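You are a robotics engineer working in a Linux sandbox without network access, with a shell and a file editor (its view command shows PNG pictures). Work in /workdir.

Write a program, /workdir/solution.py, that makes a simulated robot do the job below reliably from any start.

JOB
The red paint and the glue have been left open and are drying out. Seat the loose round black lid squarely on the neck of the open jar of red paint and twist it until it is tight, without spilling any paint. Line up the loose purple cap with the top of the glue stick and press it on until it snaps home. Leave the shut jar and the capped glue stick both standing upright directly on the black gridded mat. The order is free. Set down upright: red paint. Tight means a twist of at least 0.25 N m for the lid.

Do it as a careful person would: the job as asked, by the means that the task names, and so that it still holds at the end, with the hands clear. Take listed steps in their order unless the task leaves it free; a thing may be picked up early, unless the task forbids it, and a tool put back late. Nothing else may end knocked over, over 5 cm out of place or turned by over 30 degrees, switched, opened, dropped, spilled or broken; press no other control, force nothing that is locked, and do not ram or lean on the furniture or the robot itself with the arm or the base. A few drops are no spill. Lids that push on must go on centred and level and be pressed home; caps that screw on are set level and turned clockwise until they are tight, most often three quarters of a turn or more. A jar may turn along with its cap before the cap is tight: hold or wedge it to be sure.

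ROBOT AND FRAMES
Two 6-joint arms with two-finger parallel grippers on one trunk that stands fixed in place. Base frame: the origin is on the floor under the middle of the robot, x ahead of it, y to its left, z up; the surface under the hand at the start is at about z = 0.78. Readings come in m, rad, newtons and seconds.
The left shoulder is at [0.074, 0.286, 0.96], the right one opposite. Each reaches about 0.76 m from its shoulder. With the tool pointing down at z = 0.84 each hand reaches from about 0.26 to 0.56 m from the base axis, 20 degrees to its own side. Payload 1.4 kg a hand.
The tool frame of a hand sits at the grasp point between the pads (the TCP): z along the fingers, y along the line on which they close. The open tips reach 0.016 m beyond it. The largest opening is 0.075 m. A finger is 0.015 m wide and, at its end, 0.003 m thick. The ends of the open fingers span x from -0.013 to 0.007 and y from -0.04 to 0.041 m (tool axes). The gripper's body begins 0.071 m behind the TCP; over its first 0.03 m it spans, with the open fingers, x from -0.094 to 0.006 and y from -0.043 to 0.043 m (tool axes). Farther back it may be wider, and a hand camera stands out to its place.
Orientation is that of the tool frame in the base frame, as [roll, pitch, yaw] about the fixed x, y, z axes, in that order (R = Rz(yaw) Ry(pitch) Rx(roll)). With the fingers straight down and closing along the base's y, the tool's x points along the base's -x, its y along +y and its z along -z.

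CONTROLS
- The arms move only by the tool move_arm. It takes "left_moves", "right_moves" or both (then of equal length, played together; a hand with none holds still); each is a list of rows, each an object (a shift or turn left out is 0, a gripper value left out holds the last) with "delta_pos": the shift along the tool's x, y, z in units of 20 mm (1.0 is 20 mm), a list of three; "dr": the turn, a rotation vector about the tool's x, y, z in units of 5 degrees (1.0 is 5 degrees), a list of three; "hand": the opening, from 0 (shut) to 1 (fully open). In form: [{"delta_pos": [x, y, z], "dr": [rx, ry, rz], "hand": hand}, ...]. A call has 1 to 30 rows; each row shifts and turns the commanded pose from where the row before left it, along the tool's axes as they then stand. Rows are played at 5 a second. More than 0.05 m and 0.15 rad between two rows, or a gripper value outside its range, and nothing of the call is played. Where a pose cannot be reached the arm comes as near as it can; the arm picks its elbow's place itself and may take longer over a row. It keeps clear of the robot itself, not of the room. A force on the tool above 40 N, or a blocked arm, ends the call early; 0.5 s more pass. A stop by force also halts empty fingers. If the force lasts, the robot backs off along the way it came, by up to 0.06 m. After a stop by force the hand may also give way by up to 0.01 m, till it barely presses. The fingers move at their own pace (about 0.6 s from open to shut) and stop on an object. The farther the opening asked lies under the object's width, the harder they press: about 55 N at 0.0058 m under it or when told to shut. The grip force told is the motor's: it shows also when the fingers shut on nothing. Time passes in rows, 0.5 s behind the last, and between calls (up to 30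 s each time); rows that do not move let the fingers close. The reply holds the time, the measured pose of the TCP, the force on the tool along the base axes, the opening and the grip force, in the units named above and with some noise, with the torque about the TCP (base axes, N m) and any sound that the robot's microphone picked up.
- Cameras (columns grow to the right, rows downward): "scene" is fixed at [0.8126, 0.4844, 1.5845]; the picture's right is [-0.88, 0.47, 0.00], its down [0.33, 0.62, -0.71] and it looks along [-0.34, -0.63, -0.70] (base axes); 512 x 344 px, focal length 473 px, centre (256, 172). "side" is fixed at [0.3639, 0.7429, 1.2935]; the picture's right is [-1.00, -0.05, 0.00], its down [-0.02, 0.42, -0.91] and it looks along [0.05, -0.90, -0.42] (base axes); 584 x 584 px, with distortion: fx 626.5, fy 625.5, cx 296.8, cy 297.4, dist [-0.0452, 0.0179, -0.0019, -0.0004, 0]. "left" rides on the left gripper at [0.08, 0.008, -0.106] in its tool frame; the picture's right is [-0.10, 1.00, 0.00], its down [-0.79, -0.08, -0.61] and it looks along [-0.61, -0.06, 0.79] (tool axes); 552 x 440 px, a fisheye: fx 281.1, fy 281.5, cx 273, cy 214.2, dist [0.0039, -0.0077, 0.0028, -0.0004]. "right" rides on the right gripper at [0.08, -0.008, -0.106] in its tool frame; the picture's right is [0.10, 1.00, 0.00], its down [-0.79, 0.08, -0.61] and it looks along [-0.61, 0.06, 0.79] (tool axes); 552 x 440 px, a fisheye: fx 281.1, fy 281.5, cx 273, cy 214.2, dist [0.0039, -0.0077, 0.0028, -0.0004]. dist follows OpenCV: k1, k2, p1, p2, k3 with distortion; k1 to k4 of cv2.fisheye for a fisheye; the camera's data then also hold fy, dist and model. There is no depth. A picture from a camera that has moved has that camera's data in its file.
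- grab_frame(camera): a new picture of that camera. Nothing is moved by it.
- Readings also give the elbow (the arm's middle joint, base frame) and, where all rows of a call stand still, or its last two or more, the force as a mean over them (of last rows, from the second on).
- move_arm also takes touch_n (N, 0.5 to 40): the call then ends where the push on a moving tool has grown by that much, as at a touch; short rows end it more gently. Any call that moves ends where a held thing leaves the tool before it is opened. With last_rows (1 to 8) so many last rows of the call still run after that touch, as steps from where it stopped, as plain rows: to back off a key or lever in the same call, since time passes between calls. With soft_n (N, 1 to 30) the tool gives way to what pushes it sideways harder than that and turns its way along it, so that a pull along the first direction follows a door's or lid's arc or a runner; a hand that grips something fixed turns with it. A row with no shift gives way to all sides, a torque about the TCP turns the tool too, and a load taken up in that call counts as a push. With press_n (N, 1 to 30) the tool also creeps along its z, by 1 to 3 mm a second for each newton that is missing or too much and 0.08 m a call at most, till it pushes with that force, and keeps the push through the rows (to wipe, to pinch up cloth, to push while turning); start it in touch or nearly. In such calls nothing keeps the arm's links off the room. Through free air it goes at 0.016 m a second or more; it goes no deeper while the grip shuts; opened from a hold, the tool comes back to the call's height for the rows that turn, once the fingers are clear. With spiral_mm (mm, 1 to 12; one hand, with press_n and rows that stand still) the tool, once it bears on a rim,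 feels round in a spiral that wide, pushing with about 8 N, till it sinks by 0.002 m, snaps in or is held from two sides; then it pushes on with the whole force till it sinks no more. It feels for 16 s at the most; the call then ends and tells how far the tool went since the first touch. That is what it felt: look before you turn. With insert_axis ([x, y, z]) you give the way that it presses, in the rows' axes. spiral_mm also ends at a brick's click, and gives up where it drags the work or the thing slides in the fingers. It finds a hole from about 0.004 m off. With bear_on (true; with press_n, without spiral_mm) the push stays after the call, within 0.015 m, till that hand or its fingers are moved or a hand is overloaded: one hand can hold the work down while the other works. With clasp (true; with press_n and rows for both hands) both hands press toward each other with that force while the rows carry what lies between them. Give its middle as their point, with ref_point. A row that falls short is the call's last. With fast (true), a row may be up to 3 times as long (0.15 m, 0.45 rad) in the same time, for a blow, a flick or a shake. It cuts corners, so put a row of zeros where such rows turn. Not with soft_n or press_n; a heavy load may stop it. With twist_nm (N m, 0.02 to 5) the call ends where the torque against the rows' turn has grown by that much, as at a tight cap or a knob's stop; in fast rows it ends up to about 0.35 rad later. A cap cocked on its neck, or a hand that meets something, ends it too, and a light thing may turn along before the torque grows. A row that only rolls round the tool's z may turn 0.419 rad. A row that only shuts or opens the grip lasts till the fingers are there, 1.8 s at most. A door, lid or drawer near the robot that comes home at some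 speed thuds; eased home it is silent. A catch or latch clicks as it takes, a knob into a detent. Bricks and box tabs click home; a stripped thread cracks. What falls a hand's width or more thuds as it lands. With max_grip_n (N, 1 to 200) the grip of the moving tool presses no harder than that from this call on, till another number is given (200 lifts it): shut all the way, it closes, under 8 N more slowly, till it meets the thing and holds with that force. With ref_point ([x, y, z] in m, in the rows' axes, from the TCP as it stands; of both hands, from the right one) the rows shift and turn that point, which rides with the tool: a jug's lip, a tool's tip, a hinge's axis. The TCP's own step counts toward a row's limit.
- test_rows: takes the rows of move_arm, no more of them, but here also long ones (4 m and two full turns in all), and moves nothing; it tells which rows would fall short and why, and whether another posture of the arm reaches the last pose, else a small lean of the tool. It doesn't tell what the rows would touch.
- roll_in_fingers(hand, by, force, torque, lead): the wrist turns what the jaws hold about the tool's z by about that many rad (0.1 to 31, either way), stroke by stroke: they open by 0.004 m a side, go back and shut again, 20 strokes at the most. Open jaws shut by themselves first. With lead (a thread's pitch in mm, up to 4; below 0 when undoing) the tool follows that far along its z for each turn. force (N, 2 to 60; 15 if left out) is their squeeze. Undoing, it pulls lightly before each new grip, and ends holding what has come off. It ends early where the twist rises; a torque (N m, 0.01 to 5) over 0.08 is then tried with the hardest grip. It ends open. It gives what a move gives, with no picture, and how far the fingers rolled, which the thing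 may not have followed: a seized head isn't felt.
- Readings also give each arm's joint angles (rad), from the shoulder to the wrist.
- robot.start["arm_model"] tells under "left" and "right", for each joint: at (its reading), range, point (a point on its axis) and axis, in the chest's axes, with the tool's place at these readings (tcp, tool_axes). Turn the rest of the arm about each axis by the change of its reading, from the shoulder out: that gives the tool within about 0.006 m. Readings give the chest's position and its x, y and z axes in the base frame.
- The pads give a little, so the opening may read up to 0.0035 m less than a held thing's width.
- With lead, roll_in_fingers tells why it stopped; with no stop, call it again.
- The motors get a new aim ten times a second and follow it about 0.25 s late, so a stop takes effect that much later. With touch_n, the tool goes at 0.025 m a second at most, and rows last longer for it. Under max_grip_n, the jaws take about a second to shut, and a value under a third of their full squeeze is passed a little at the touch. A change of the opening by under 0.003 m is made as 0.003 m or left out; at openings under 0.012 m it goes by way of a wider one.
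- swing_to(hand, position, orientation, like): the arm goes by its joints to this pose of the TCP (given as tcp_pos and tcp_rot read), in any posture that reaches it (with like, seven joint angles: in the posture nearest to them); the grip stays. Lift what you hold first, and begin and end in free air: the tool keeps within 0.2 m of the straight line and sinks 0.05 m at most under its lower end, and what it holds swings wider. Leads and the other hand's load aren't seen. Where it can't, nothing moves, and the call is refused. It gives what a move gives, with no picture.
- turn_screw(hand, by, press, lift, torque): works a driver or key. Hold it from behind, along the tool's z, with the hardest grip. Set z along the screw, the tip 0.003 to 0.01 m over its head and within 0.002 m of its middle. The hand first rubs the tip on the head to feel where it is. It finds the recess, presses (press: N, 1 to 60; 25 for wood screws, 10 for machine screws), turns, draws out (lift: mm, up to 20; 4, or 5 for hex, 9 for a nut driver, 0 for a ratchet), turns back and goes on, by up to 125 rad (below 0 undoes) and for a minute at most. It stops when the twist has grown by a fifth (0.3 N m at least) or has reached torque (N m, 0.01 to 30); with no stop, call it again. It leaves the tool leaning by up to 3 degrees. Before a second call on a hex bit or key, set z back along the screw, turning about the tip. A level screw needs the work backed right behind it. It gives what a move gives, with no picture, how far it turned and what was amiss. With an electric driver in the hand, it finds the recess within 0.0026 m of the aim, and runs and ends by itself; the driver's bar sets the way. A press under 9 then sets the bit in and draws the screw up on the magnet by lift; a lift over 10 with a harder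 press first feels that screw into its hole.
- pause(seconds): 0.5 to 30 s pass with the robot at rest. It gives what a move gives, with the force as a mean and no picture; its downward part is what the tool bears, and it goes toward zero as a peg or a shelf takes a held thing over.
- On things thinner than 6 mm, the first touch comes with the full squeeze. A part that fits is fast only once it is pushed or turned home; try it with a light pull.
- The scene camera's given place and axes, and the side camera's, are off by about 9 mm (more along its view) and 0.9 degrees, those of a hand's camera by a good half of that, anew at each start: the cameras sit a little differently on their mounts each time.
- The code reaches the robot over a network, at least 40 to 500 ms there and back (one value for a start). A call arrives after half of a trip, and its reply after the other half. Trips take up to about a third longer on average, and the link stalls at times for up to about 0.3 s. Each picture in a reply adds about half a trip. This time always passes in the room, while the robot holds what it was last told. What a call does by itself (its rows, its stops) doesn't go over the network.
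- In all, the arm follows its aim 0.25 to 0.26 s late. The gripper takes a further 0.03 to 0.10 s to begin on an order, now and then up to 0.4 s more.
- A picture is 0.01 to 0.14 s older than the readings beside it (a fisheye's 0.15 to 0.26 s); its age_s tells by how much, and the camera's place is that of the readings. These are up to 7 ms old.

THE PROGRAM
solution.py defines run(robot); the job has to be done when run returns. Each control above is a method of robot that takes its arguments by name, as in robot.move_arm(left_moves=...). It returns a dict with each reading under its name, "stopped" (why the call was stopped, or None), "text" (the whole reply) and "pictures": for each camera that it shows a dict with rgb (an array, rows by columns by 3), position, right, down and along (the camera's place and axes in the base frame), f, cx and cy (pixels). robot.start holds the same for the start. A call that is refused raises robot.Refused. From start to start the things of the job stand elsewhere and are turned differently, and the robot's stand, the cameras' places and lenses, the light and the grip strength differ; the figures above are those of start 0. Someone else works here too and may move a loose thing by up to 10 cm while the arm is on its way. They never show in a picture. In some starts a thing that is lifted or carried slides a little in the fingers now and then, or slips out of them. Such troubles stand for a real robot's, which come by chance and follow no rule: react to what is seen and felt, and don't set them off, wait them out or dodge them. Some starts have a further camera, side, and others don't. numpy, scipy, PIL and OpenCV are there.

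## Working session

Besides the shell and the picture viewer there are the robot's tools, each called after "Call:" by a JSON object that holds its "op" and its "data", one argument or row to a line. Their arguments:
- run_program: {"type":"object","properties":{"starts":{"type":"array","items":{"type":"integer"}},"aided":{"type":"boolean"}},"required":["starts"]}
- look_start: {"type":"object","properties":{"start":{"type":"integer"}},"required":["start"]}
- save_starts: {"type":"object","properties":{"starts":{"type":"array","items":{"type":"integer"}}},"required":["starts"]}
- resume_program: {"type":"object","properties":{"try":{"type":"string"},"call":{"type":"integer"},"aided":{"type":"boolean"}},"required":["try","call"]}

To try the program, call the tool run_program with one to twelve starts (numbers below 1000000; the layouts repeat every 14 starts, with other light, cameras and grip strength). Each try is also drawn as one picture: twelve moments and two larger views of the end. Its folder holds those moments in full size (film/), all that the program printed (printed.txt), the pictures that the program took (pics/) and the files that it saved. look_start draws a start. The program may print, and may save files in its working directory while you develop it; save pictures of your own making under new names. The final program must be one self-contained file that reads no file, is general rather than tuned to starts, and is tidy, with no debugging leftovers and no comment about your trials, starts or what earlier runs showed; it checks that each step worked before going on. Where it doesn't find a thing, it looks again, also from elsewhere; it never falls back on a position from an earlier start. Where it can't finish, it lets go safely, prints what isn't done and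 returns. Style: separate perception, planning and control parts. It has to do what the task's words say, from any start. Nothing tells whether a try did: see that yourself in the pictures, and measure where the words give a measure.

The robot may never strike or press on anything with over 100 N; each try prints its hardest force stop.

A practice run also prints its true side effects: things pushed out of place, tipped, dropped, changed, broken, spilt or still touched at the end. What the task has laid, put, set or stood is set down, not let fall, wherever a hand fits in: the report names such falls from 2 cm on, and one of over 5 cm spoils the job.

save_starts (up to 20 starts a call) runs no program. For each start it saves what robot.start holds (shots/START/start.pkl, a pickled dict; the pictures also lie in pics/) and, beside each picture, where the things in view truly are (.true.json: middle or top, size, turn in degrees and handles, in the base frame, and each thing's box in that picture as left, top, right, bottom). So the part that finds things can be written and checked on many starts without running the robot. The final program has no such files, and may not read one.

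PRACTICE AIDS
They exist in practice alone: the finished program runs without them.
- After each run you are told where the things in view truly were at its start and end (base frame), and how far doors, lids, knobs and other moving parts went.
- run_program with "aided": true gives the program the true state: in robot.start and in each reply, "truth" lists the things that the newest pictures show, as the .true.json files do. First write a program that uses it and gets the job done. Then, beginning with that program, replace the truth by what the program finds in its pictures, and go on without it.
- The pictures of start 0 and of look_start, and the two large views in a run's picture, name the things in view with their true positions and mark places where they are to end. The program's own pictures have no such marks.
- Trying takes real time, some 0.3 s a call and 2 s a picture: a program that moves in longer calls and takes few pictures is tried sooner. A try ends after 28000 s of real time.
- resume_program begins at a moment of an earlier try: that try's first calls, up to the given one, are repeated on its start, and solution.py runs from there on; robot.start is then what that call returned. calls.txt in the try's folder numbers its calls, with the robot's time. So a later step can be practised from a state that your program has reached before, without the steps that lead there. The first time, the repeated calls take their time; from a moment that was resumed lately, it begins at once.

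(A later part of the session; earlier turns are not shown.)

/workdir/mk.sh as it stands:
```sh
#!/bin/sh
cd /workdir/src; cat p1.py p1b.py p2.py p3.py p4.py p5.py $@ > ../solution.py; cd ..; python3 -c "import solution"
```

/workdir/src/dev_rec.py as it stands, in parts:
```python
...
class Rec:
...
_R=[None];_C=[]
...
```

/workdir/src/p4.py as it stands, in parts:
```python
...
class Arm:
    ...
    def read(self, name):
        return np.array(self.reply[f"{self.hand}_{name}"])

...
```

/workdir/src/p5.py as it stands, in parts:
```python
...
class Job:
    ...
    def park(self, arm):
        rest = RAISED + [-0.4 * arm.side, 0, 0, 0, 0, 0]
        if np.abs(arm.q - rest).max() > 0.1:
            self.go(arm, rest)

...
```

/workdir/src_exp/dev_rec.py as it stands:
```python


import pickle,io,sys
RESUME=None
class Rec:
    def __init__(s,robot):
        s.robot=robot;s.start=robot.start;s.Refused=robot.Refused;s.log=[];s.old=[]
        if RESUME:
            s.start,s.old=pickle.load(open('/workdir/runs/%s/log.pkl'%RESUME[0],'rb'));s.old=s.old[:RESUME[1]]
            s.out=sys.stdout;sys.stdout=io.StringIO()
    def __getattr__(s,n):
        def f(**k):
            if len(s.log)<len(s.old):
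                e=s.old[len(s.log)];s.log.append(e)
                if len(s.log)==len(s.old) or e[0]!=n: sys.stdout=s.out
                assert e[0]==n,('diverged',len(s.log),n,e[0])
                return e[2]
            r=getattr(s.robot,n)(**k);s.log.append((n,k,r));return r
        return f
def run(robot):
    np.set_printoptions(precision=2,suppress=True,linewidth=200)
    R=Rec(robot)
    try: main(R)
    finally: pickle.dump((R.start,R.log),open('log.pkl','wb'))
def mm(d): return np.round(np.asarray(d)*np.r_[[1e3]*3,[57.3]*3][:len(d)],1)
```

```bash
cd /workdir && sed -n 1,290p src/p1.py
```

```text
# ---------------------------------------------------------------- geometry
import collections
import functools

import cv2
import numpy as np
from scipy.spatial import cKDTree
from scipy.spatial.distance import cdist
from scipy.spatial.transform import Rotation

UP = np.array([0.0, 0.0, 1.0])
TABLE_Z = 0.78
MAT_Z = TABLE_Z + 0.006
MAT_HALF = np.array([0.178, 0.254])
GRID_PITCH = 0.0254
GRID_CELLS = (12, 18)
TIP = np.array([0.0065, 0.0017, 0.013])   # fingertip's corner nearest the camera; y from the pad outward


def rot(v):
    return cv2.Rodrigues(np.asarray(v, float))[0]


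def rotvec(R):
    return Rotation.from_matrix(R).as_rotvec()


def pose(R, p):
    T = np.eye(4)
    T[:3, :3], T[:3, 3] = R, p
    return T


def inv(T):
    return pose(T[:3, :3].T, -T[:3, :3].T @ T[:3, 3])


def apply(T, points):
    return np.asarray(points) @ T[:3, :3].T + T[:3, 3]


def nudged(T, x):
    """T shifted by x[:3] and turned about its own origin by x[3:], both along the outer axes."""
    return pose(rot(x[3:]) @ T[:3, :3], T[:3, 3] + x[:3])


def unit(v):
    return v / (np.linalg.norm(v, axis=-1, keepdims=True) + 1e-12)


def orthonormal(R):
    U, _, V = np.linalg.svd(R)
    return U @ V


def sigmoid(x):
    return 0.5 + 0.5 * np.tanh(0.5 * x)


def sample(image, uv, smooth=False):
    """Image values at sub-pixel places uv[..., 2]."""
    flat = uv.reshape(-1, 2).astype(np.float32)
    count = len(flat)
    flat = np.concatenate([flat, np.zeros((-count % 256 + 256, 2), np.float32)]).reshape(-1, 256, 2)
    out = cv2.remap(image, flat, None, cv2.INTER_CUBIC if smooth else cv2.INTER_LINEAR,
                    borderMode=cv2.BORDER_REPLICATE)
    return out.reshape((-1,) + image.shape[2:])[:count].reshape(uv.shape[:-1] + image.shape[2:])


def jacobian(function, size, step=1e-5):
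    base = function(np.zeros(size))
    return base, np.stack([(function(d) - base) / step for d in np.eye(size) * step], -1)


RED, PURPLE, WHITE, BLACK, OTHER = range(5)


class Picture:
    """One picture with its lens and its pose T (camera to base)."""

    def __init__(self, data):
        self.rgb = data["rgb"].astype(np.float32)
        self.gray = cv2.cvtColor(self.rgb, cv2.COLOR_RGB2GRAY)
        self.focal = np.array([data["f"], data.get("fy", data["f"])])
        self.centre = np.array([data["cx"], data["cy"]])
        self.fisheye = data.get("model") == "fisheye"
        self.dist = np.array(data.get("dist", np.zeros(5)), float)
        self.T = pose(orthonormal(np.array([data["right"], data["down"], data["along"]]).T), data["position"])
        self.clear = np.zeros(self.gray.shape, np.float32)
        self.clear[3:-3, 3:-3] = 1
        if self.fisheye:
            v, u = np.indices(self.gray.shape)
            self.clear[np.hypot(u - self.centre[0], v - self.centre[1]) > 0.53 * self.gray.shape[1]] = 0
        self._colours = None

    def pixels(self, local):
        x, y, z = local[..., 0], local[..., 1], local[..., 2]
        k = self.dist
        if self.fisheye:
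            r = np.hypot(x, y) + 1e-12
            t = np.arctan2(r, z)
            s = t * t
            gain = t * (1 + s * (k[0] + s * (k[1] + s * (k[2] + s * k[3])))) / r
            return np.stack([x * gain, y * gain], -1) * self.focal + self.centre
        z = np.maximum(z, 1e-3)
        x, y = np.clip(x / z, -1.2, 1.2), np.clip(y / z, -1.2, 1.2)
        s = x * x + y * y
        gain = 1 + s * (k[0] + s * (k[1] + s * k[4]))
        return np.stack([x * gain + 2 * k[2] * x * y + k[3] * (s + 2 * x * x),
                         y * gain + k[2] * (s + 2 * y * y) + 2 * k[3] * x * y], -1) * self.focal + self.centre

    def project(self, points, T=None):
        T = self.T if T is None else T
        return self.pixels((np.asarray(points) - T[:3, 3]) @ T[:3, :3])

    def rays(self, uv):
        """Unit rays in the camera's axes."""
        m = (np.asarray(uv, float) - self.centre) / self.focal
        k = self.dist
        if self.fisheye:
            d = np.linalg.norm(m, axis=-1, keepdims=True) + 1e-12
            t = d
            for _ in range(4):
                s = t * t
                t = d / (1 + s * (k[0] + s * (k[1] + s * (k[2] + s * k[3]))))
            return np.concatenate([m * np.sin(t) / d, np.cos(t)], -1)
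        ray = np.concatenate([m, np.ones(m.shape[:-1] + (1,))], -1)
        for _ in range(5):
            ray[..., :2] += m - (self.pixels(ray) - self.centre) / self.focal
        return unit(ray)

    def on_plane(self, uv, z):
        """Where pixels meet the level plane at z; far away for those that miss it."""
        d = self.rays(uv) @ self.T[:3, :3].T
        return self.T[:3, 3] + d * ((z - self.T[2, 3]) / np.minimum(d[..., 2], -1e-3))[..., None]

    def hide(self, uv, margin):
        """Mark the convex hull of these pixels as not to be trusted."""
        hull = cv2.convexHull(np.round(np.clip(uv, -2000, 2000)).astype(np.int32))
        cv2.fillConvexPoly(self.clear, hull, 0)
        cv2.polylines(self.clear, [hull], True, 0, 2 * margin)

    @property
    def colours(self):
        """Per pixel, how much it looks red, purple, white and black, judged against the wood around."""
        if self._colours is None:
            uv = np.stack(np.meshgrid(np.arange(0, self.gray.shape[1], 3), np.arange(0, self.gray.shape[0], 3)), -1)
            p = self.on_plane(uv, TABLE_Z)
            rgb = self.rgb[::3, ::3]
            wood = ((np.abs(p[..., 0] - 0.45) < 0.2) & (np.abs(p[..., 1]) < 0.45) & (self.clear[::3, ::3] > 0)
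                    & (rgb[..., 0] > 1.2 * rgb[..., 2]) & (rgb[..., 0] < 1.6 * rgb[..., 1]) & (rgb[..., 0] > 90))
            tone = np.median(rgb[wood], 0) if wood.sum() > 50 else np.array([200.0, 158.0, 120.0])
            balance = (np.array([0.78, 0.62, 0.47]) / tone).astype(np.float32)
            r, g, b = cv2.split(cv2.GaussianBlur(self.rgb, (0, 0), 0.6) * balance + np.float32(0.04))
            red = sigmoid((np.log(r / g) - 0.68) / 0.07) * sigmoid((np.log(r / b) - 0.6) / 0.1)
            purple = sigmoid((np.log(b / g) - 0.25) / 0.06) * sigmoid((np.log(r / g) + 0.05) / 0.05)
            plain = (1 - red) * (1 - purple)
            white = plain * sigmoid((np.log(b / r) + 0.3) / 0.04) * sigmoid((g - 0.42) / 0.04)
            black = plain * sigmoid((0.42 - r) / 0.035)
            self._colours = cv2.merge([red, purple, white, black]).astype(np.float32)
        return self._colours


def hide_gripper(picture, mount, gap, margin):
    """Mask out the hand in its own camera's picture; mount is the camera's pose in the tool frame."""
    def hide(corners):
        c = np.array(corners, float)
        edges = c[:, None, None] + (c[None, :, None] - c[:, None, None]) * np.linspace(0, 1, 5)[:, None]
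        picture.hide(picture.project(edges.reshape(-1, 3), mount), margin)
    for side in (-1, 1):
        y = lambda out: side * (gap / 2 + out)
        hide([(0.0065, y(0), 0.013), (0.0065, y(0.002), 0.013), (-0.001, y(0), 0.013),
              (0.006, y(0.0085), -0.016), (-0.02, y(0), -0.016)])
        hide([(0.006, y(0.0085), -0.016), (-0.02, y(0), -0.016), (0.006, y(0), -0.016),
              (0.006, y(0.018), -0.04), (0.006, y(0), -0.045), (-0.045, y(0), -0.045)])
        hide([(0.006, y(0.018), -0.04), (0.006, y(0), -0.045), (-0.045, y(0), -0.045),
              (0.008, y(0.024), -0.075), (-0.094, y(0), -0.071), (-0.094, y(0.024), -0.075)])
    hide([(x, y, z) for x in (-0.094, 0.006) for y in (-0.05, 0.05) for z in (-0.068, -0.1)])
    picture.clear[int(picture.project([0.0, 0.0, -0.08], mount)[1]):] = 0


def find_fingertip(picture, guess):
    """The pixel of a dark fingertip against a bright ground, or None."""
    x0, y0 = int(guess[0]) - 45, int(guess[1]) - 45
    zoom = cv2.resize(picture.gray[y0:y0 + 100, x0:x0 + 90], None, fx=4, fy=4, interpolation=cv2.INTER_CUBIC)
    ground, finger = np.percentile(zoom[:160], 60), np.percentile(zoom[300:], 15)
    count, labels, stats, _ = cv2.connectedComponentsWithStats((zoom < (ground + finger) / 2).astype(np.uint8))
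    if count < 2 or ground < finger + 50:
        return None
    blob = labels == 1 + np.argmax(stats[1:, cv2.CC_STAT_AREA])
    rows, cols = np.nonzero(blob)
    top = rows.min()
    if not 8 < top < 310 or any(blob[top + 4 * d].sum() > 4 * w for d, w in ((2, 9), (10, 20), (20, 32))):
        return None
    return (np.array([cols[rows <= top + 5].mean(), top - 0.5]) + 0.5) / 4 - 0.5 + (x0, y0)


def mount_from_fingertips(picture, mount, gap):
    """The camera's pose in the tool frame that puts both fingertips where they show, or None."""
    tips = np.array([[TIP[0], side * (gap / 2 + TIP[1]), TIP[2]] for side in (-1, 1)])
    seen = [find_fingertip(picture, uv) for uv in picture.project(tips, mount)]
    if any(uv is None for uv in seen):
        return None
    weight = np.diag(1 / np.array([0.005] * 3 + [0.006] * 3) ** 2)
    x = np.zeros(6)
    for _ in range(4):
        e, J = jacobian(lambda d: (picture.project(tips, nudged(mount, x + d)) - seen).ravel() / 0.25, 6)
        x -= np.linalg.solve(J.T @ J + weight, J.T @ e + weight @ x)
    return nudged(mount, x) if x @ weight @ x < 36 else None


class Shape:
    """A round thing: its outline as (radius, height) in mm from foot to top, and the colour up to each next corner."""

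    def __init__(self, name, outline):
        self.name, self.outline = name, outline
        self.r, self.z = np.array([o[:2] for o in outline], float).T / 1000
        self.colour = np.array([o[2] for o in outline[:-1]])
        self.height, self.radius = self.z.max(), self.r.max()

    def cast(self, eye, rays):
        """Colour of, and distance to, the first surface on each ray (the thing's own frame); OTHER for a miss."""
        d = rays[:, None]
        r0, z0, dr, dz = self.r[:-1], self.z[:-1], np.diff(self.r), np.diff(self.z)
        flat = np.abs(dz) < 1e-7
        slope = dr / np.where(flat, 1, dz)
        radius0, growth = r0 + slope * (eye[2] - z0), slope * d[..., 2]
        a = d[..., 0] ** 2 + d[..., 1] ** 2 - growth ** 2 + 1e-14
        b = eye[0] * d[..., 0] + eye[1] * d[..., 1] - radius0 * growth
        disc = b * b - a * (eye[0] ** 2 + eye[1] ** 2 - radius0 ** 2)
        root = np.sqrt(np.maximum(disc, 0))
        level = (z0 - eye[2]) / (d[..., 2] + 1e-14)
        best = np.full(level.shape, np.inf)
        for sign in (-1, 1):
            t = np.where(flat, level, (-b + sign * root) / a)
            p = eye + d * t[..., None]
            part = np.where(flat, (np.hypot(p[..., 0], p[..., 1]) - r0) / (dr + 1e-14), (p[..., 2] - z0) / (dz + 1e-14))
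            best = np.minimum(best, np.where((flat | (disc > 0)) & (t > 0) & (part >= 0) & (part <= 1), t, np.inf))
        depth = best.min(1)
        return np.where(np.isfinite(depth), self.colour[best.argmin(1)], OTHER), depth

    def edges(self, eye, spacing):
        """Points and directions along the rims and the side contours seen from eye."""
        points, along = [], []
        for r, z in zip(self.r, self.z):
            if r > 0:
                a = np.linspace(0, 2 * np.pi, max(16, int(2 * np.pi * r / spacing)), endpoint=False)
                points.append(np.c_[r * np.cos(a), r * np.sin(a), np.full(len(a), z)])
                along.append(np.c_[-np.sin(a), np.cos(a), np.zeros(len(a))])
        for r, z, dr, dz in zip(self.r, self.z, np.diff(self.r), np.diff(self.z)):
            cosine = (r + dr / dz * (eye[2] - z)) / np.hypot(eye[0], eye[1]) if dz > 0 else 2
            if abs(cosine) < 1:
                count = max(1, int(dz / spacing))
                f = (np.arange(count) + 0.5)[:, None] / count
                for a in np.arctan2(eye[1], eye[0]) + np.arccos(cosine) * np.array([-1, 1]):
                    step = np.array([dr * np.cos(a), dr * np.sin(a), dz])
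                    points.append(np.array([r * np.cos(a), r * np.sin(a), z]) + f * step)
                    along.append(np.tile(unit(step), (count, 1)))
        return np.concatenate(points), np.concatenate(along)


def cast_scene(picture, things, uv):
    """Colour, distance and index of the nearest of things [(shape, pose)] at each pixel."""
    rays = picture.rays(uv) @ picture.T[:3, :3].T
    hits = [shape.cast(apply(inv(T), picture.T[:3, 3]), rays @ T[:3, :3]) for shape, T in things]
    colours, depths = np.array([h[0] for h in hits]), np.array([h[1] for h in hits])
    first = depths.argmin(0)
    return colours[first, np.arange(len(uv))], depths.min(0), first


def match_edges(picture, shape, T, reach, others=()):
    """Find the thing's colour edges within reach pixels of where pose T puts them.

    Returns the edge points (own frame), the pixels found, the edges' normals, and how many were looked for."""
    eye = apply(inv(T), picture.T[:3, 3])
    points, along = shape.edges(eye, 2.5 * np.linalg.norm(eye) / picture.focal[0])
    uv = picture.project(apply(T, points))
    tangent = unit(picture.project(apply(T, points + 1e-4 * along)) - uv)
    normal = np.c_[-tangent[:, 1], tangent[:, 0]]
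    scene = [(shape, T)] + list(others)
    near, far = ([cast_scene(picture, scene, uv + s * d * normal) for s in (-1, 1)] for d in (0.1, 1.8))
    distance = np.linalg.norm(points - eye, axis=1)
    keep = ((near[0][0] != near[1][0]) & (near[0][0] == far[0][0]) & (near[1][0] == far[1][0])
            & (np.minimum(near[0][1], near[1][1]) > 0.96 * distance)
            & (sample(picture.clear, uv) > 0.99))
    points, uv, normal = points[keep], uv[keep], normal[keep]
    sides = [near[0][0][keep], near[1][0][keep]]
    steps = np.arange(-np.ceil(reach) - 2, np.ceil(reach) + 2.1, 0.5)
    line = uv[:, None] + normal[:, None] * steps[:, None]
    rgb, colours = sample(picture.rgb, line, True), sample(picture.colours, line)
```

```bash
cd /workdir && sed -n 290,540p src/p1.py; cat src/dev_rec.py
```

```text
    rgb, colours = sample(picture.rgb, line, True), sample(picture.colours, line)
    strength = np.linalg.norm(rgb[:, 5:-3] - rgb[:, 3:-5], axis=-1) + np.linalg.norm(rgb[:, 6:-2] - rgb[:, 2:-6], axis=-1) / 2
    index = np.arange(len(uv))
    score = np.minimum(strength, 60) + 0.1 * strength
    for mine, theirs, window in ((sides[0], sides[1], slice(0, -8)), (sides[1], sides[0], slice(8, None))):
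        like = colours[index, window, np.where(mine == OTHER, theirs, mine)]
        score *= np.where((mine == OTHER)[:, None], 1 - like, like)
    score[:, 1:-1] *= (strength[:, 1:-1] >= strength[:, 2:]) & (strength[:, 1:-1] >= strength[:, :-2])
    score[:, [0, -1]] = 0
    best = np.clip((score / (1 + (steps[4:-4] / reach) ** 2)).argmax(1), 1, score.shape[1] - 2)
    a, b, c = (strength[index, best + k] for k in (-1, 0, 1))
    offset = steps[4:-4][best] + 0.25 * (a - c) / np.minimum(a - 2 * b + c, -1e-6)
    found = uv + normal * offset[:, None]
    good = (score[index, best] > 8) & (sample(picture.clear, found) > 0.99)
    return points[good], found[good], normal[good], len(uv)


def grid_lines():
    """Points on the mat's grid lines between the crossings, and the direction across each line."""
    points, across = [], []
    for f in (0.25, 0.5, 0.75):
        for i in range(-6, 7):
            points += [(i, j + f, 0) for j in range(-9, 9)]
            across += [(1, 0, 0)] * 18
        for j in range(-9, 10):
            points += [(i + f, j, 0) for i in range(-6, 6)]
            across += [(0, 1, 0)] * 12
    return np.array(points) * GRID_PITCH, np.array(across, float)


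GRID_POINTS, GRID_ACROSS = grid_lines()


def ridges(picture):
    """How much each pixel looks like a thin bright line on a dark ground."""
    fine = cv2.GaussianBlur(picture.gray, (0, 0), 0.8)
    dark = cv2.erode(fine, np.ones((7, 7))) < 120
    return (fine - cv2.GaussianBlur(picture.gray, (0, 0), 2.5)) * dark * picture.clear


def match_grid(picture, ridge, T, mat, share):
    """Find the grid lines within a share of their pitch of where camera pose T and mat pose mat put them."""
    points, across = apply(mat, GRID_POINTS), GRID_ACROSS @ mat[:3, :3].T
    uv = picture.project(points, T)
    tangent = unit(picture.project(points + 1e-3 * np.cross(UP, across), T) - uv)
    normal = np.c_[-tangent[:, 1], tangent[:, 0]]
    pitch = np.abs(((picture.project(points + 1e-3 * across, T) - uv) * normal).sum(1)) * GRID_PITCH * 1e3
    keep = (pitch > 5) & (sample(picture.clear, uv) > 0.99)
    points, uv, normal, reach = points[keep], uv[keep], normal[keep], np.maximum(pitch[keep] * share, 1.5)
    steps = np.linspace(-1, 1, 17)
    values = sample(ridge, uv[:, None] + normal[:, None] * (steps * reach[:, None])[..., None], True)
    peak = values.argmax(1)
    good = (peak > 0) & (peak < 16) & (values.max(1) > 3)
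    a, b, c = (values[good, peak[good] + k] for k in (-1, 0, 1))
    offset = (steps[peak[good]] + (a - c) / np.minimum(a - 2 * b + c, -1e-6) / 16) * reach[good]
    return points[good], uv[good] + normal[good] * offset[:, None], normal[good], len(uv)


def square_to_grid(picture, mat):
    """The camera's orientation that makes the straight edges on and near the mat run along its sides."""
    smooth = cv2.GaussianBlur(picture.gray, (0, 0), 0.7)
    gx, gy = cv2.Scharr(smooth, -1, 1, 0) / 32, cv2.Scharr(smooth, -1, 0, 1) / 32
    xx, xy, yy = (cv2.GaussianBlur(m, (0, 0), 1.5) for m in (gx * gx, gx * gy, gy * gy))
    straight = np.hypot(xx - yy, 2 * xy) > 0.8 * (xx + yy)
    v, u = np.nonzero(straight & (gx * gx + gy * gy > 6) & (cv2.erode(picture.clear, np.ones((5, 5))) > 0))
    uv = np.c_[u, v].astype(float)
    near = (np.abs(apply(inv(mat), picture.on_plane(uv, MAT_Z))[:, :2]) < MAT_HALF + 0.04).all(1)
    angle = 0.5 * np.arctan2(2 * xy, xx - yy)[v, u][near]
    uv = uv[near]
    rays = picture.rays(uv) @ picture.T[:3, :3].T
    planes = unit(np.cross(rays, picture.rays(uv + 0.5 * np.c_[-np.sin(angle), np.cos(angle)]) @ picture.T[:3, :3].T))

    def angles(turn):
        axes = rot(turn).T @ mat[:3, :2]
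        return planes @ axes / np.sqrt(1.001 - (rays @ axes) ** 2)

    turn = np.zeros(3)
    for scale in (0.15, 0.1, 0.1, 0.07, 0.05, 0.05, 0.04, 0.04, 0.03, 0.03):
        e, J = jacobian(lambda d: angles(turn + d), 3)
        pick = np.arange(len(e)), np.abs(e).argmin(1)
        e, J = e[pick], J[pick]
        w = 1 / (1 + (e / scale) ** 2) ** 2
        turn -= np.linalg.solve((J.T * w) @ J + 0.3 * np.eye(3), (J.T * w) @ e + 0.3 * turn)
    return rot(turn) @ picture.T[:3, :3]


def slide_onto_grid(picture, ridge, T, mat, span):
    """The shift of camera pose T, up to span in height and half a cell sideways, that fits the solid lines best."""
    places = [np.arange(-half - 0.05, half + 0.05, 0.001) for half in MAT_HALF]
    plane = np.stack(np.meshgrid(*places, [0.0], indexing="ij"), -1)[:, :, 0]
    eye = apply(inv(mat), T[:3, 3])
    lines = np.clip(sample(ridge, picture.project(apply(mat, plane), T)), 0, 15)
    lines *= np.linalg.norm(plane - eye, axis=-1) < 3 * eye[2]
    rises, shifts = np.arange(-span, span, 0.001), np.arange(-GRID_PITCH / 2, GRID_PITCH / 2, 0.0005)
    scale = (eye[2] / (eye[2] + rises))[:, None, None]
    scores = []
    for axis, run in enumerate([(1, 7), (7, 1)]):
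        profile = cv2.erode(lines, np.ones(run)).sum(1 - axis)
        teeth = (np.arange(GRID_CELLS[axis] + 1) - GRID_CELLS[axis] / 2) * GRID_PITCH
        scores.append(np.interp(eye[axis] + (teeth - eye[axis] - shifts[:, None]) * scale, places[axis], profile).sum(-1))
    best = (scores[0].max(1) + scores[1].max(1)).argmax()
    shift = [shifts[scores[0][best].argmax()], shifts[scores[1][best].argmax()], rises[best]]
    return pose(T[:3, :3], T[:3, 3] + mat[:3, :3] @ shift)


def count_cells(picture, T, mat):
    """Camera pose T, moved by whole grid cells so that the mat's rim lies where the picture turns from mat to wood."""
    cells = np.arange(-2, 3) * GRID_PITCH
    for axis in (0, 1):
        rim = np.zeros((2, 2, 60, 3))
        rim[..., 1 - axis] = np.linspace(-0.9, 0.9, 60) * MAT_HALF[1 - axis]
        rim[..., axis] = np.outer(MAT_HALF[axis] + np.array([0.007, -0.007]), [-1, 1])[..., None]
        uv = picture.project(apply(mat, rim) - cells[:, None, None, None, None] * mat[:3, axis], T)
        wood, clear = sample(woodness(picture), uv), sample(picture.clear, uv)
        score = ((wood[:, 0] - wood[:, 1]) * clear[:, 0] * clear[:, 1]).sum((1, 2))
        T = pose(T[:3, :3], T[:3, 3] + cells[(score - 40 * np.abs(cells)).argmax()] * mat[:3, axis])
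    return T


def woodness(picture):
    """Per pixel, 1 for the bright, warm table and 0 for the dark, neutral mat."""
    return (np.clip((picture.rgb[..., 0] - picture.rgb[..., 2]) / 40, 0, 1) + np.clip((picture.gray - 70) / 80, 0, 1)) / 2


def find_mat(pictures):
    """The mat's rough pose from where its rim shows best, or None."""
    cell = 0.005
    xs, ys = np.arange(0.2, 1.15, cell), np.arange(-0.65, 0.65, cell)
    plane = np.stack(np.meshgrid(xs, ys, [MAT_Z], indexing="ij"), -1)[:, :, 0]
    wood = 0
    for picture in pictures:
        uv = picture.project(plane)
        wood = wood + (sample(woodness(picture), uv) - 0.5) * sample(picture.clear, uv) * (0.4 if picture.fisheye else 1)
    offsets = np.stack(np.meshgrid(*[np.arange(-68, 69) * cell] * 2, [0], indexing="ij"), -1)[:, :, 0]
    best = (0.25, None)
    for yaw in np.radians(np.arange(-20, 21)):
        beyond = (np.abs(offsets @ rot([0, 0, yaw]))[..., :2] - MAT_HALF).max(-1)
        template = np.clip(beyond / 0.008, -1, 1) * np.clip((0.03 - np.abs(beyond)) / 0.01, 0, 1)
        score = cv2.filter2D(wood, -1, template / np.abs(template).sum(), borderType=cv2.BORDER_CONSTANT)
        i, j = np.unravel_index(score.argmax(), score.shape)
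        if score[i, j] > best[0] / 2.5:
            best = (2.5 * score[i, j], pose(rot([0, 0, yaw]), plane[i, j]))
    return best[1]


def lock_onto_grid(picture, ridge, T, mat, prior):
    """Refine camera pose T on the grid. Returns the pose, its information matrix, the lines hit and their share."""
    x = np.zeros(6)
    for share in (0.3, 0.2, 0.15, 0.1, 0.1):
        points, found, normal, tried = match_grid(picture, ridge, nudged(T, x), mat, share)
        if len(points) < 30:
            return T, np.zeros((6, 6)), 0, 0.0
        for _ in range(3):
            e, J = jacobian(lambda d: ((picture.project(points, nudged(T, x + d)) - found) * normal).sum(1), 6)
            w = 1 / (1 + (e / (5 * share)) ** 2) ** 2
            H = (J.T * w) @ J
            x -= np.linalg.solve(H + prior, (J.T * w) @ e + prior @ x)
    hits = int((np.abs(e) < 0.5).sum())
    return nudged(T, x), H, hits, hits / tried


JAR = Shape("jar", [(0, 0, RED), (24.15, 0, RED), (26.15, 3.2, RED), (26.15, 30, RED), (23, 38.7, RED), (19.82, 44.1, BLACK),
                    (22.44, 44.1, BLACK), (22.44, 46.3, BLACK), (19.82, 46.3, RED), (19.82, 58.07, RED), (17.8, 58.07, RED),
                    (17.8, 30, RED), (0, 30)])
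STICK = Shape("glue stick", [(0, 0, PURPLE), (11.6, 0, PURPLE), (11.6, 15, WHITE), (11.6, 55.9, PURPLE), (11.6, 61.1, PURPLE),
                             (9.71, 61.1, PURPLE), (9.71, 71.5, PURPLE), (8.59, 71.5, WHITE), (8.59, 78.7, WHITE), (0, 78.7)])
CAP = Shape("cap", [(0, 0, PURPLE), (11.42, 0, PURPLE), (11.42, 25.5, PURPLE), (0, 25.5)])
LID = Shape("lid", [(0, 0, BLACK), (22.67, 0, BLACK), (22.67, 11.56, BLACK), (21.87, 12.36, BLACK), (0, 12.36)])
SHUT_JAR = Shape("shut jar", JAR.outline[:8] + [(19.82, 46.3, RED), (19.82, 49, BLACK), (22.67, 49, BLACK),
                                                (22.67, 60.56, BLACK), (21.87, 61.36, BLACK), (0, 61.36)])
CAPPED_STICK = Shape("capped stick", STICK.outline[:4] + [(11.42, 87.5, PURPLE), (0, 87.5)])


def fit_pose(picture, shape, T, spread, reaches, others=()):
    """Refine a thing's pose T on its edges, within the spread given for its shift and tilt.

    Returns the pose, the number of edge points that lie on the outline and their share of those looked for."""
    prior = np.diag(1 / np.array([spread[0], spread[0], spread[1], spread[2], spread[2], 1e-4]) ** 2)
    x = np.zeros(6)
    for reach in reaches:
        points, found, normal, tried = match_edges(picture, shape, nudged(T, x), reach, others)
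        if len(points) < 8:
            return T, 0, 0.0
        for _ in range(3):
            e, J = jacobian(lambda d: ((picture.project(apply(nudged(T, x + d), points)) - found) * normal).sum(1), 6)
            w = 1 / (1 + (e / (0.35 * reach)) ** 2) ** 2
            x -= np.linalg.solve((J.T * w) @ J + prior, (J.T * w) @ e + prior @ x)
    hits = int((np.abs(e) < 0.7).sum())
    return nudged(T, x), hits, hits / tried


def likeness(colours, shape, expected):
    """How well sampled colours fit the expected ones; the jar's white label may stand in for its red."""
    like = np.take_along_axis(colours, np.broadcast_to(expected, colours.shape[:-1])[..., None], -1)[..., 0]
    return like + 0.7 * colours[..., WHITE] * (expected == RED)


def probes(shape):
    """Points on and just beside a standing thing, with x toward the viewer, and the colours expected on it."""
    heights = np.linspace(0.1, 0.9, 3 + int(shape.height / 0.012)) * shape.height
    on, expected = [], []
    for z in heights:
        colour, depth = shape.cast(np.array([1.0, 0, z]), np.array([[-1.0, 0, 0]]))
        on += [((1 - depth[0]) * np.cos(a), (1 - depth[0]) * np.sin(a), z) for a in (-0.7, 0, 0.7)]
        expected += [colour[0]] * 3
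    ring = np.array([(np.cos(a), np.sin(a), 0) for a in np.arange(8) * np.pi / 4])
    on += list(ring * 0.6 * shape.r[shape.z == shape.height].max() + UP * shape.height)
    expected += [shape.colour[-1]] * 8
    beside = ring * (shape.radius + 0.006)
    beside = np.r_[beside[[-2, -1, 0, 1, 2]], beside[2:7] + UP * shape.height, beside[[2, 6]] + UP * shape.height / 2]
    return np.array(on), np.array(expected), beside


def score_places(picture, shape, places):
    """For each place on the table, how much the picture looks as if the thing stood there."""
    on, expected, beside = probes(shape)
    toward = unit((picture.T[:3, 3] - places) * [1, 1, 0])
    axes = np.stack([toward, np.cross(UP, toward), np.broadcast_to(UP, toward.shape)], 1)
    uv = picture.project(places[:, None] + np.r_[on, beside] @ axes)
    colours, clear = sample(picture.colours, uv), sample(picture.clear, uv)
    like, seen = likeness(colours[:, :len(on)], shape, expected), clear[:, :len(on)]
    own = (colours[:, :len(on), shape.colour[0]] * seen).sum(1) / (expected == shape.colour[0]).sum()
    spill = (colours[:, len(on):, shape.colour[0]] * clear[:, len(on):] + 0.3 * (1 - clear[:, len(on):])).mean(1)
    return ((like * seen).sum(1) / (0.5 * seen.sum(1) + 0.5 * len(on)) - spill) * np.minimum(1, own / 0.4)


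def agreement(picture, shape, T, others=()):
    """How well the colours within the thing's outline fit (0 to 1), and the share of it that is in plain view."""
    box = picture.project(apply(T, [(x, y, z) for x in (-shape.radius, shape.radius)
                                    for y in (-shape.radius, shape.radius) for z in (0, shape.height)]))
    uv = np.stack(np.meshgrid(*np.linspace(box.min(0), box.max(0), 24).T), -1).reshape(-1, 2)
    whole = (cast_scene(picture, [(shape, T)], uv)[0] != OTHER).sum()
    expected, _, first = cast_scene(picture, [(shape, T)] + list(others), uv)
    mine = (expected != OTHER) & (first == 0) & (sample(picture.clear, uv) > 0.9)
    if not mine.any():
        return 0.0, 0.0
    return float(likeness(sample(picture.colours, uv[mine]), shape, expected[mine]).mean()), mine.sum() / whole


def search(picture, shape, places, others=()):
    """The best few of these places for a standing thing, leaving out what other known things cover."""
    clear = picture.clear.copy()
    for other, T in others:
        picture.hide(picture.project(apply(T, other.edges(np.array([1.0, 0, 1]), 0.01)[0])), 1)
    score = score_places(picture, shape, places)
    picture.clear = clear
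    found = []
    while len(found) < 3 and score.max() > 0.3:
        found.append((float(score.max()), places[score.argmax()]))
        score[np.linalg.norm(places - found[-1][1], axis=1) < 0.025] = 0
    return found


import pickle,io,sys,time,traceback
RESUME=None
class Rec:
    def __init__(s,robot):
        s.robot=robot;s.start=robot.start;s.Refused=robot.Refused;s.log=[];s.old=[]
        if RESUME:
            s.start,s.old=pickle.load(open('/workdir/runs/%s/log.pkl'%RESUME[0],'rb'));s.old=s.old[:RESUME[1]]
            s.out=sys.stdout;sys.stdout=io.StringIO()
    def __getattr__(s,n):
        def f(**k):
            if len(s.log)<len(s.old):
                e=s.old[len(s.log)];s.log.append(e)
                if len(s.log)==len(s.old) or e[0]!=n: sys.stdout=s.out
                assert e[0]==n,('diverged',len(s.log),n,e[0])
                return e[2]
            r=getattr(s.robot,n)(**k);s.log.append((n,k,r))
            x=[l for l in r['text'].split('\n') if l and not l.startswith(('t:','left','right','chest'))]
            if n!='grab_frame' and (x or r.get('stopped')): print('   !!',len(s.log),n,r.get('stopped'),x)
            return r
        return f
def mm(d): return np.round(np.asarray(d)*np.r_[[1e3]*3,[57.3]*3][:len(d)],1)
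_R=[None];_C=[]
_TN={'paint jar':'brick red paint jar','glue stick':'glue stick','lid':'lid','cap':'glue stick cap'}
_H={'paint jar':.029,'glue stick':.0398,'lid':.0062,'cap':.0128}
def _short(v):
    if isinstance(v,Thing): return v.name
    if isinstance(v,Arm): return v.hand
    if isinstance(v,float): return '%.3f'%v
    if isinstance(v,np.ndarray): return str(np.round(v[:3,3] if v.ndim==2 else v,3))
    if isinstance(v,(tuple,list)): return '('+' '.join(_short(x) for x in v[:6])+')'
    return str(v)
def _wrap(cls,name,after=False):
    f=getattr(cls,name)
    def g(s,*a,**k):
        if not after: print('>',len(_R[0].log),name,*map(_short,a))
        t=time.process_time();r=f(s,*a,**k)
        if after: print('  =',len(_R[0].log),name,_short(r),'%.1fs'%(time.process_time()-t))
        return r
    setattr(cls,name,g)
for _n in 'calibrate find reach take release move mate cap_glue seat_lid tighten set_down bring recover'.split():
    if hasattr(Job,_n): _wrap(Job,_n)
_wrap(Planner,'transfer',True);_wrap(Job,'twist',True)
_fp,_ag=fit_pose,agreement
def confirm(picture,shape,guess,others,*a,_c=confirm):
    global fit_pose,agreement
    v=[]
    def fit_pose(*a,**k): r=_fp(*a,**k);v.extend(r[1:3]);return r
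    def agreement(*a,**k): r=_ag(*a,**k);v.extend(r);return r
    T=_c(picture,shape,guess,others,*a);fit_pose,agreement=_fp,_ag
    _C.append((shape,T is not None,v[-4:],guess,T));return T
_S=['']
def slipped_to(*a,_f=slipped_to):
    global fit_pose
    v=[]
    def fit_pose(*a,**k): r=_fp(*a,**k);v.append(r);return r
    T=_f(*a);fit_pose=_fp;_S[0]='%d>%d%s'%(v[0][1],v[1][1],'' if T is None else ' SLIP %s'%mm(difference(T,a[2])));return T
def _look(s,arm,_f=Job.look):
    del _C[:];t0=time.process_time();shown=_f(s,arm);R=_R[0]
    th={t['name']:t for t in R.log[-1][2].get('truth',[])};m=[t for t in R.start.get('truth',[]) if t['name']=='glass craft mat']
    rp=arm.calibration.report;o=[]
    for t in s.scene.things:
        c=[c for c in _C if c[0] is t.shape]
        if not c and not t.lost and not t.held: continue
        x=t.name.split()[-1]+('*' if t.held else '')+('?' if t.lost else '')
        for k in c[:2]:
            if k[2][3]>.1: x+=' %s%d/%.0f/%.0f/%.0f'%('+' if k[1] else '-',k[2][0],k[2][1]*100,k[2][2]*100,k[2][3]*100)
        if t.held: x+=' '+_S[0]
        if (t in shown or t.held) and m and _TN[t.name] in th:
            tr=th[_TN[t.name]];e=apply(inv(s.scene.mat),t.point(_H[t.name]))-(np.array(tr['centre'])-np.r_[m[0].get('centre',m[0].get('top'))[:2],MAT_Z])
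            x+=' e%s t%.0f/%s'%(mm(e),np.degrees(np.arccos(t.pose[2,2])),tr.get('tilt'))
        o.append(x)
    print('  look',len(R.log),arm.hand[0],'lock %.1f/%d/%.2f/%d'%rp[:4],'%.1fs |'%(time.process_time()-t0),' | '.join(o))
    return shown
Job.look=_look
def _bear(s,force,*a,_f=Arm.bear):
    _f(s,force,*a);print('  bear',len(_R[0].log),force,'z %.1f'%((s.load_pose[2,3]-TABLE_Z)*1e3),s.read('ft_force'),s.read('moment'))
Arm.bear=_bear
def _settle(s,T,tol,_f=Arm.settle):
    n=len(_R[0].log);b=mm(difference(T,s.tool));r=_f(s,T,tol);print('  settle',len(_R[0].log)-n,b[:3],'->',mm(difference(T,s.tool)));return r
Arm.settle=_settle
def run(robot,_f=run):
    np.set_printoptions(precision=2,suppress=True,linewidth=200)
    R=_R[0]=Rec(robot)
    try: _f(R)
    except Exception: print(traceback.format_exc()[-1500:])
    finally:
        if not hasattr(robot,'all'): pickle.dump((R.start,R.log),open('log.pkl','wb'))
        print('END',len(R.log))
```

```bash
cd /workdir && df -h /workdir | tail -1 && du -sh runs && python3 - <<'E'
import re
s=open('src/dev_rec.py').read()
s=s.replace("""    R=_R[0]=Rec(robot)
    try: _f(R)
    except Exception: print(traceback.format_exc()[-1500:])
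    finally:
        if not hasattr(robot,'all'): pickle.dump((R.start,R.log),open('log.pkl','wb'))
        print('END',len(R.log))""","""    fake=type(robot).__name__=='Fake';real=sys.stdout
    if not fake: sys.stdout=open('dev.txt','w')
    R=_R[0]=Rec(robot)
    try: _f(R)
    except Exception: print(traceback.format_exc()[-1500:]);print('CRASH',traceback.format_exc()[-300:],file=real)
    finally:
        print('END',len(R.log))
        if not fake:
            pickle.dump((R.start,R.log),open('log.pkl','wb'));sys.stdout.close();sys.stdout=real
            for l in open('dev.txt'):
                if l.startswith(('SETBACK','Not','END','Done')): print(l.strip()[:160])""")
open('src/dev_rec.py','w').write(s)
s=open('src/p5.py').read()
s=s.replace("[-0.4 * arm.side, 0, 0, 0, 0, 0]","[-0.4, 0, 0, 0, 0, 0]")
open('src/p5.py','w').write(s)
E
./mk.sh dev_rec.py; ls runs; cat runs/017_start4/printed.txt | head -30
```

```text
/dev/vda        252G  2.1G   80G   3% /
570M	runs
002_start0
003_start0
003_start3
004_start2
005_start2
006_start1
007_start1
008_start1
009_start1
010_start1
010_start2
011_start1
012_start1
013_start1
014_start1
015_start1
016_start1
017_start1
017_start4
018_start10
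018_start5
018_start6
018_start7
018_start8
018_start9
> 0 calibrate
  look 3 l lock 48.5/792/0.74/1 0.5s | jar +143/76/87/100 e[ 0.5  1.  -0.6] t1/0 | stick? | lid? -11/19/84/100 -13/27/67/100 | cap?
  look 5 l lock 3.8/788/0.68/1 0.3s | jar +44/60/90/46 e[ 1.4  0.1 -1.9] t0/0 | stick? | lid? -12/24/53/100 -16/22/90/100 | cap?
  look 7 l lock 3.1/437/0.67/1 0.4s | jar +43/61/81/32 e[ 0.4 -0.  -1.2] t0/0 | stick? -15/16/61/100 -7/8/56/100 | lid +39/75/98/87 e[0.7 0.1 1. ] t0/0 | cap? -13/28/52/100 -21/66/53/100
  look 9 l lock 3.2/409/0.72/1 0.3s | jar +61/46/81/100 e[ 1.8 -0.8 -3.8] t0/0 | stick +69/74/70/100 e[ 0.8 -0.  -1.2] t0/0 | lid +67/100/97/100 e[0.9 0.1 0. ] t0/0 | cap?
  look 12 r lock 47.2/882/0.75/1 0.3s | jar +69/77/77/53 e[ 0.  -0.4 -0.3] t0/0 | stick -0/0/0/0 | lid -0/0/0/0 | cap?
  look 14 r lock 3.7/821/0.75/1 0.2s | jar +110/81/90/68 e[-0.8 -0.6  0.9] t0/0 | stick -0/0/0/0 | lid -0/0/0/0 | cap?
  look 16 r lock 2.9/263/0.65/1 0.3s | jar +65/69/73/85 e[-0.4  1.6 -1.1] t0/0 | stick +85/93/93/100 e[-0.8  1.1  1.5] t0/0 | lid +48/100/95/100 e[-1.1  0.3  2.6] t0/0 | cap +59/98/91/100 e[-0.3 -0.6  1.7] t0/0
  look 18 r lock 3.6/197/0.45/1 0.2s | jar +38/54/73/63 e[-9.9 -2.   0.1] t0/0 | stick +85/97/90/100 e[-9.2 -0.8 -0.7] t0/0 | lid +46/100/96/100 e[-11.2  -0.4   1.2] t0/0 | cap +47/100/89/100 e[-8.2 -1.3 -1. ] t0/0
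> 18 cap_glue
> 18 mate cap glue stick 0.062
> 18 find glue stick cap
  = 18 transfer (right 0.244 0.265 [0.37 0.   0.84] 0.766) 0.0s
> 18 reach right cap 0.017 0.265 0.244 0.045
  look 20 r lock 3.3/73/0.29/0 0.2s | jar +108/67/78/100 e[-5.3 -0.2 -3.9] t0/0 | stick +104/95/94/100 e[-5.5 -0.7 -2.3] t0/0 | lid +22/100/89/33 e[-6.7 -4.2 -0.3] t0/0 | cap +65/92/94/100 e[-5.2 -0.4 -3.7] t0/0
  look 22 r lock 3.8/28/0.27/0 0.2s | jar +93/56/76/100 e[-3.6  2.2 -3.5] t1/0 | stick +66/99/93/56 e[-5.1  0.4 -1.4] t0/0 | lid +24/100/91/41 e[-6.8 -5.  -0. ] t0/0 | cap +70/76/95/100 e[-4.7  0.4 -2.5] t0/0
  settle 1 [ 0.4  0.5 -2.8] -> [ 0.4  0.3 -0.6 -0.  -0.   0. ]
> 23 take right cap
  look 26 r lock 3.6/72/0.40/0 0.2s | jar +109/64/77/100 e[-5.3 -0.1 -2.5] t0/0 | stick +84/97/93/77 e[-5.   0.5 -1.6] t0/0 | lid +23/100/92/40 e[-6.6 -4.2  0.6] t0/0 | cap* +27/100/98/40 e[-4.7 -0.2 -2.2] t0/0
> 26 bring right [0.38 0.   0.87] 0.766 0.244
  look 29 r lock 2.6/491/0.58/1 0.2s | jar +137/77/77/100 e[-1.8 -1.4  1.1] t0/0 | stick +111/88/93/95 e[-1.2 -1.2  1.5] t0/0 | lid +32/100/96/44 e[-1.6  0.2  1.4] t0/0 | cap* +27/100/98/39 e[-1.3 -1.9  1.7] t0/1
  settle 7 [ 0.4  0.5 -0.8] -> [-0.   0.2  2.8  0.2 -0.2  0. ]
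  look 38 r lock 2.3/459/0.59/1 0.2s | jar +140/77/74/100 e[-1.9 -1.3  1.7] t1/0 | stick +98/84/93/80 e[-0.6 -1.   1.4] t0/0 | lid +28/100/96/36 e[-0.9  0.9  0.8] t0/0 | cap* +24/96/99/38 e[-1.  -2.   1.6] t0/1
  settle 0 [ 0.  -0.2  0.7] -> [ 0.  -0.2  0.7  0.   0.1 -0.1]
  look 41 r lock 2.2/410/0.55/1 0.2s | jar +144/77/72/100 e[-1.3 -1.   0.8] t1/0 | stick +100/92/94/67 e[-0.5 -0.8  0.7] t0/0 | lid +29/100/96/32 e[-0.7  1.3  0.3] t0/0 | cap* -9/100/99/39
  bear 42 8 z 64.7 [1.4 2.3 6.1] [ 0.11 -0.04 -0.03]
   !! 43 move_arm None ['heard: snap']
  bear 43 13 z 63.1 [-1.6 -0.5 11.3] [ 0.16 -0.17 -0.06]
  bear 44 16 z 62.8 [ 1.2  0.8 14.2] [ 0.22 -0.14  0.01]
  bear 45 0 z 64.1 [-3.1 -2.  -0.8] [ 0.06 -0.06 -0.04]
```

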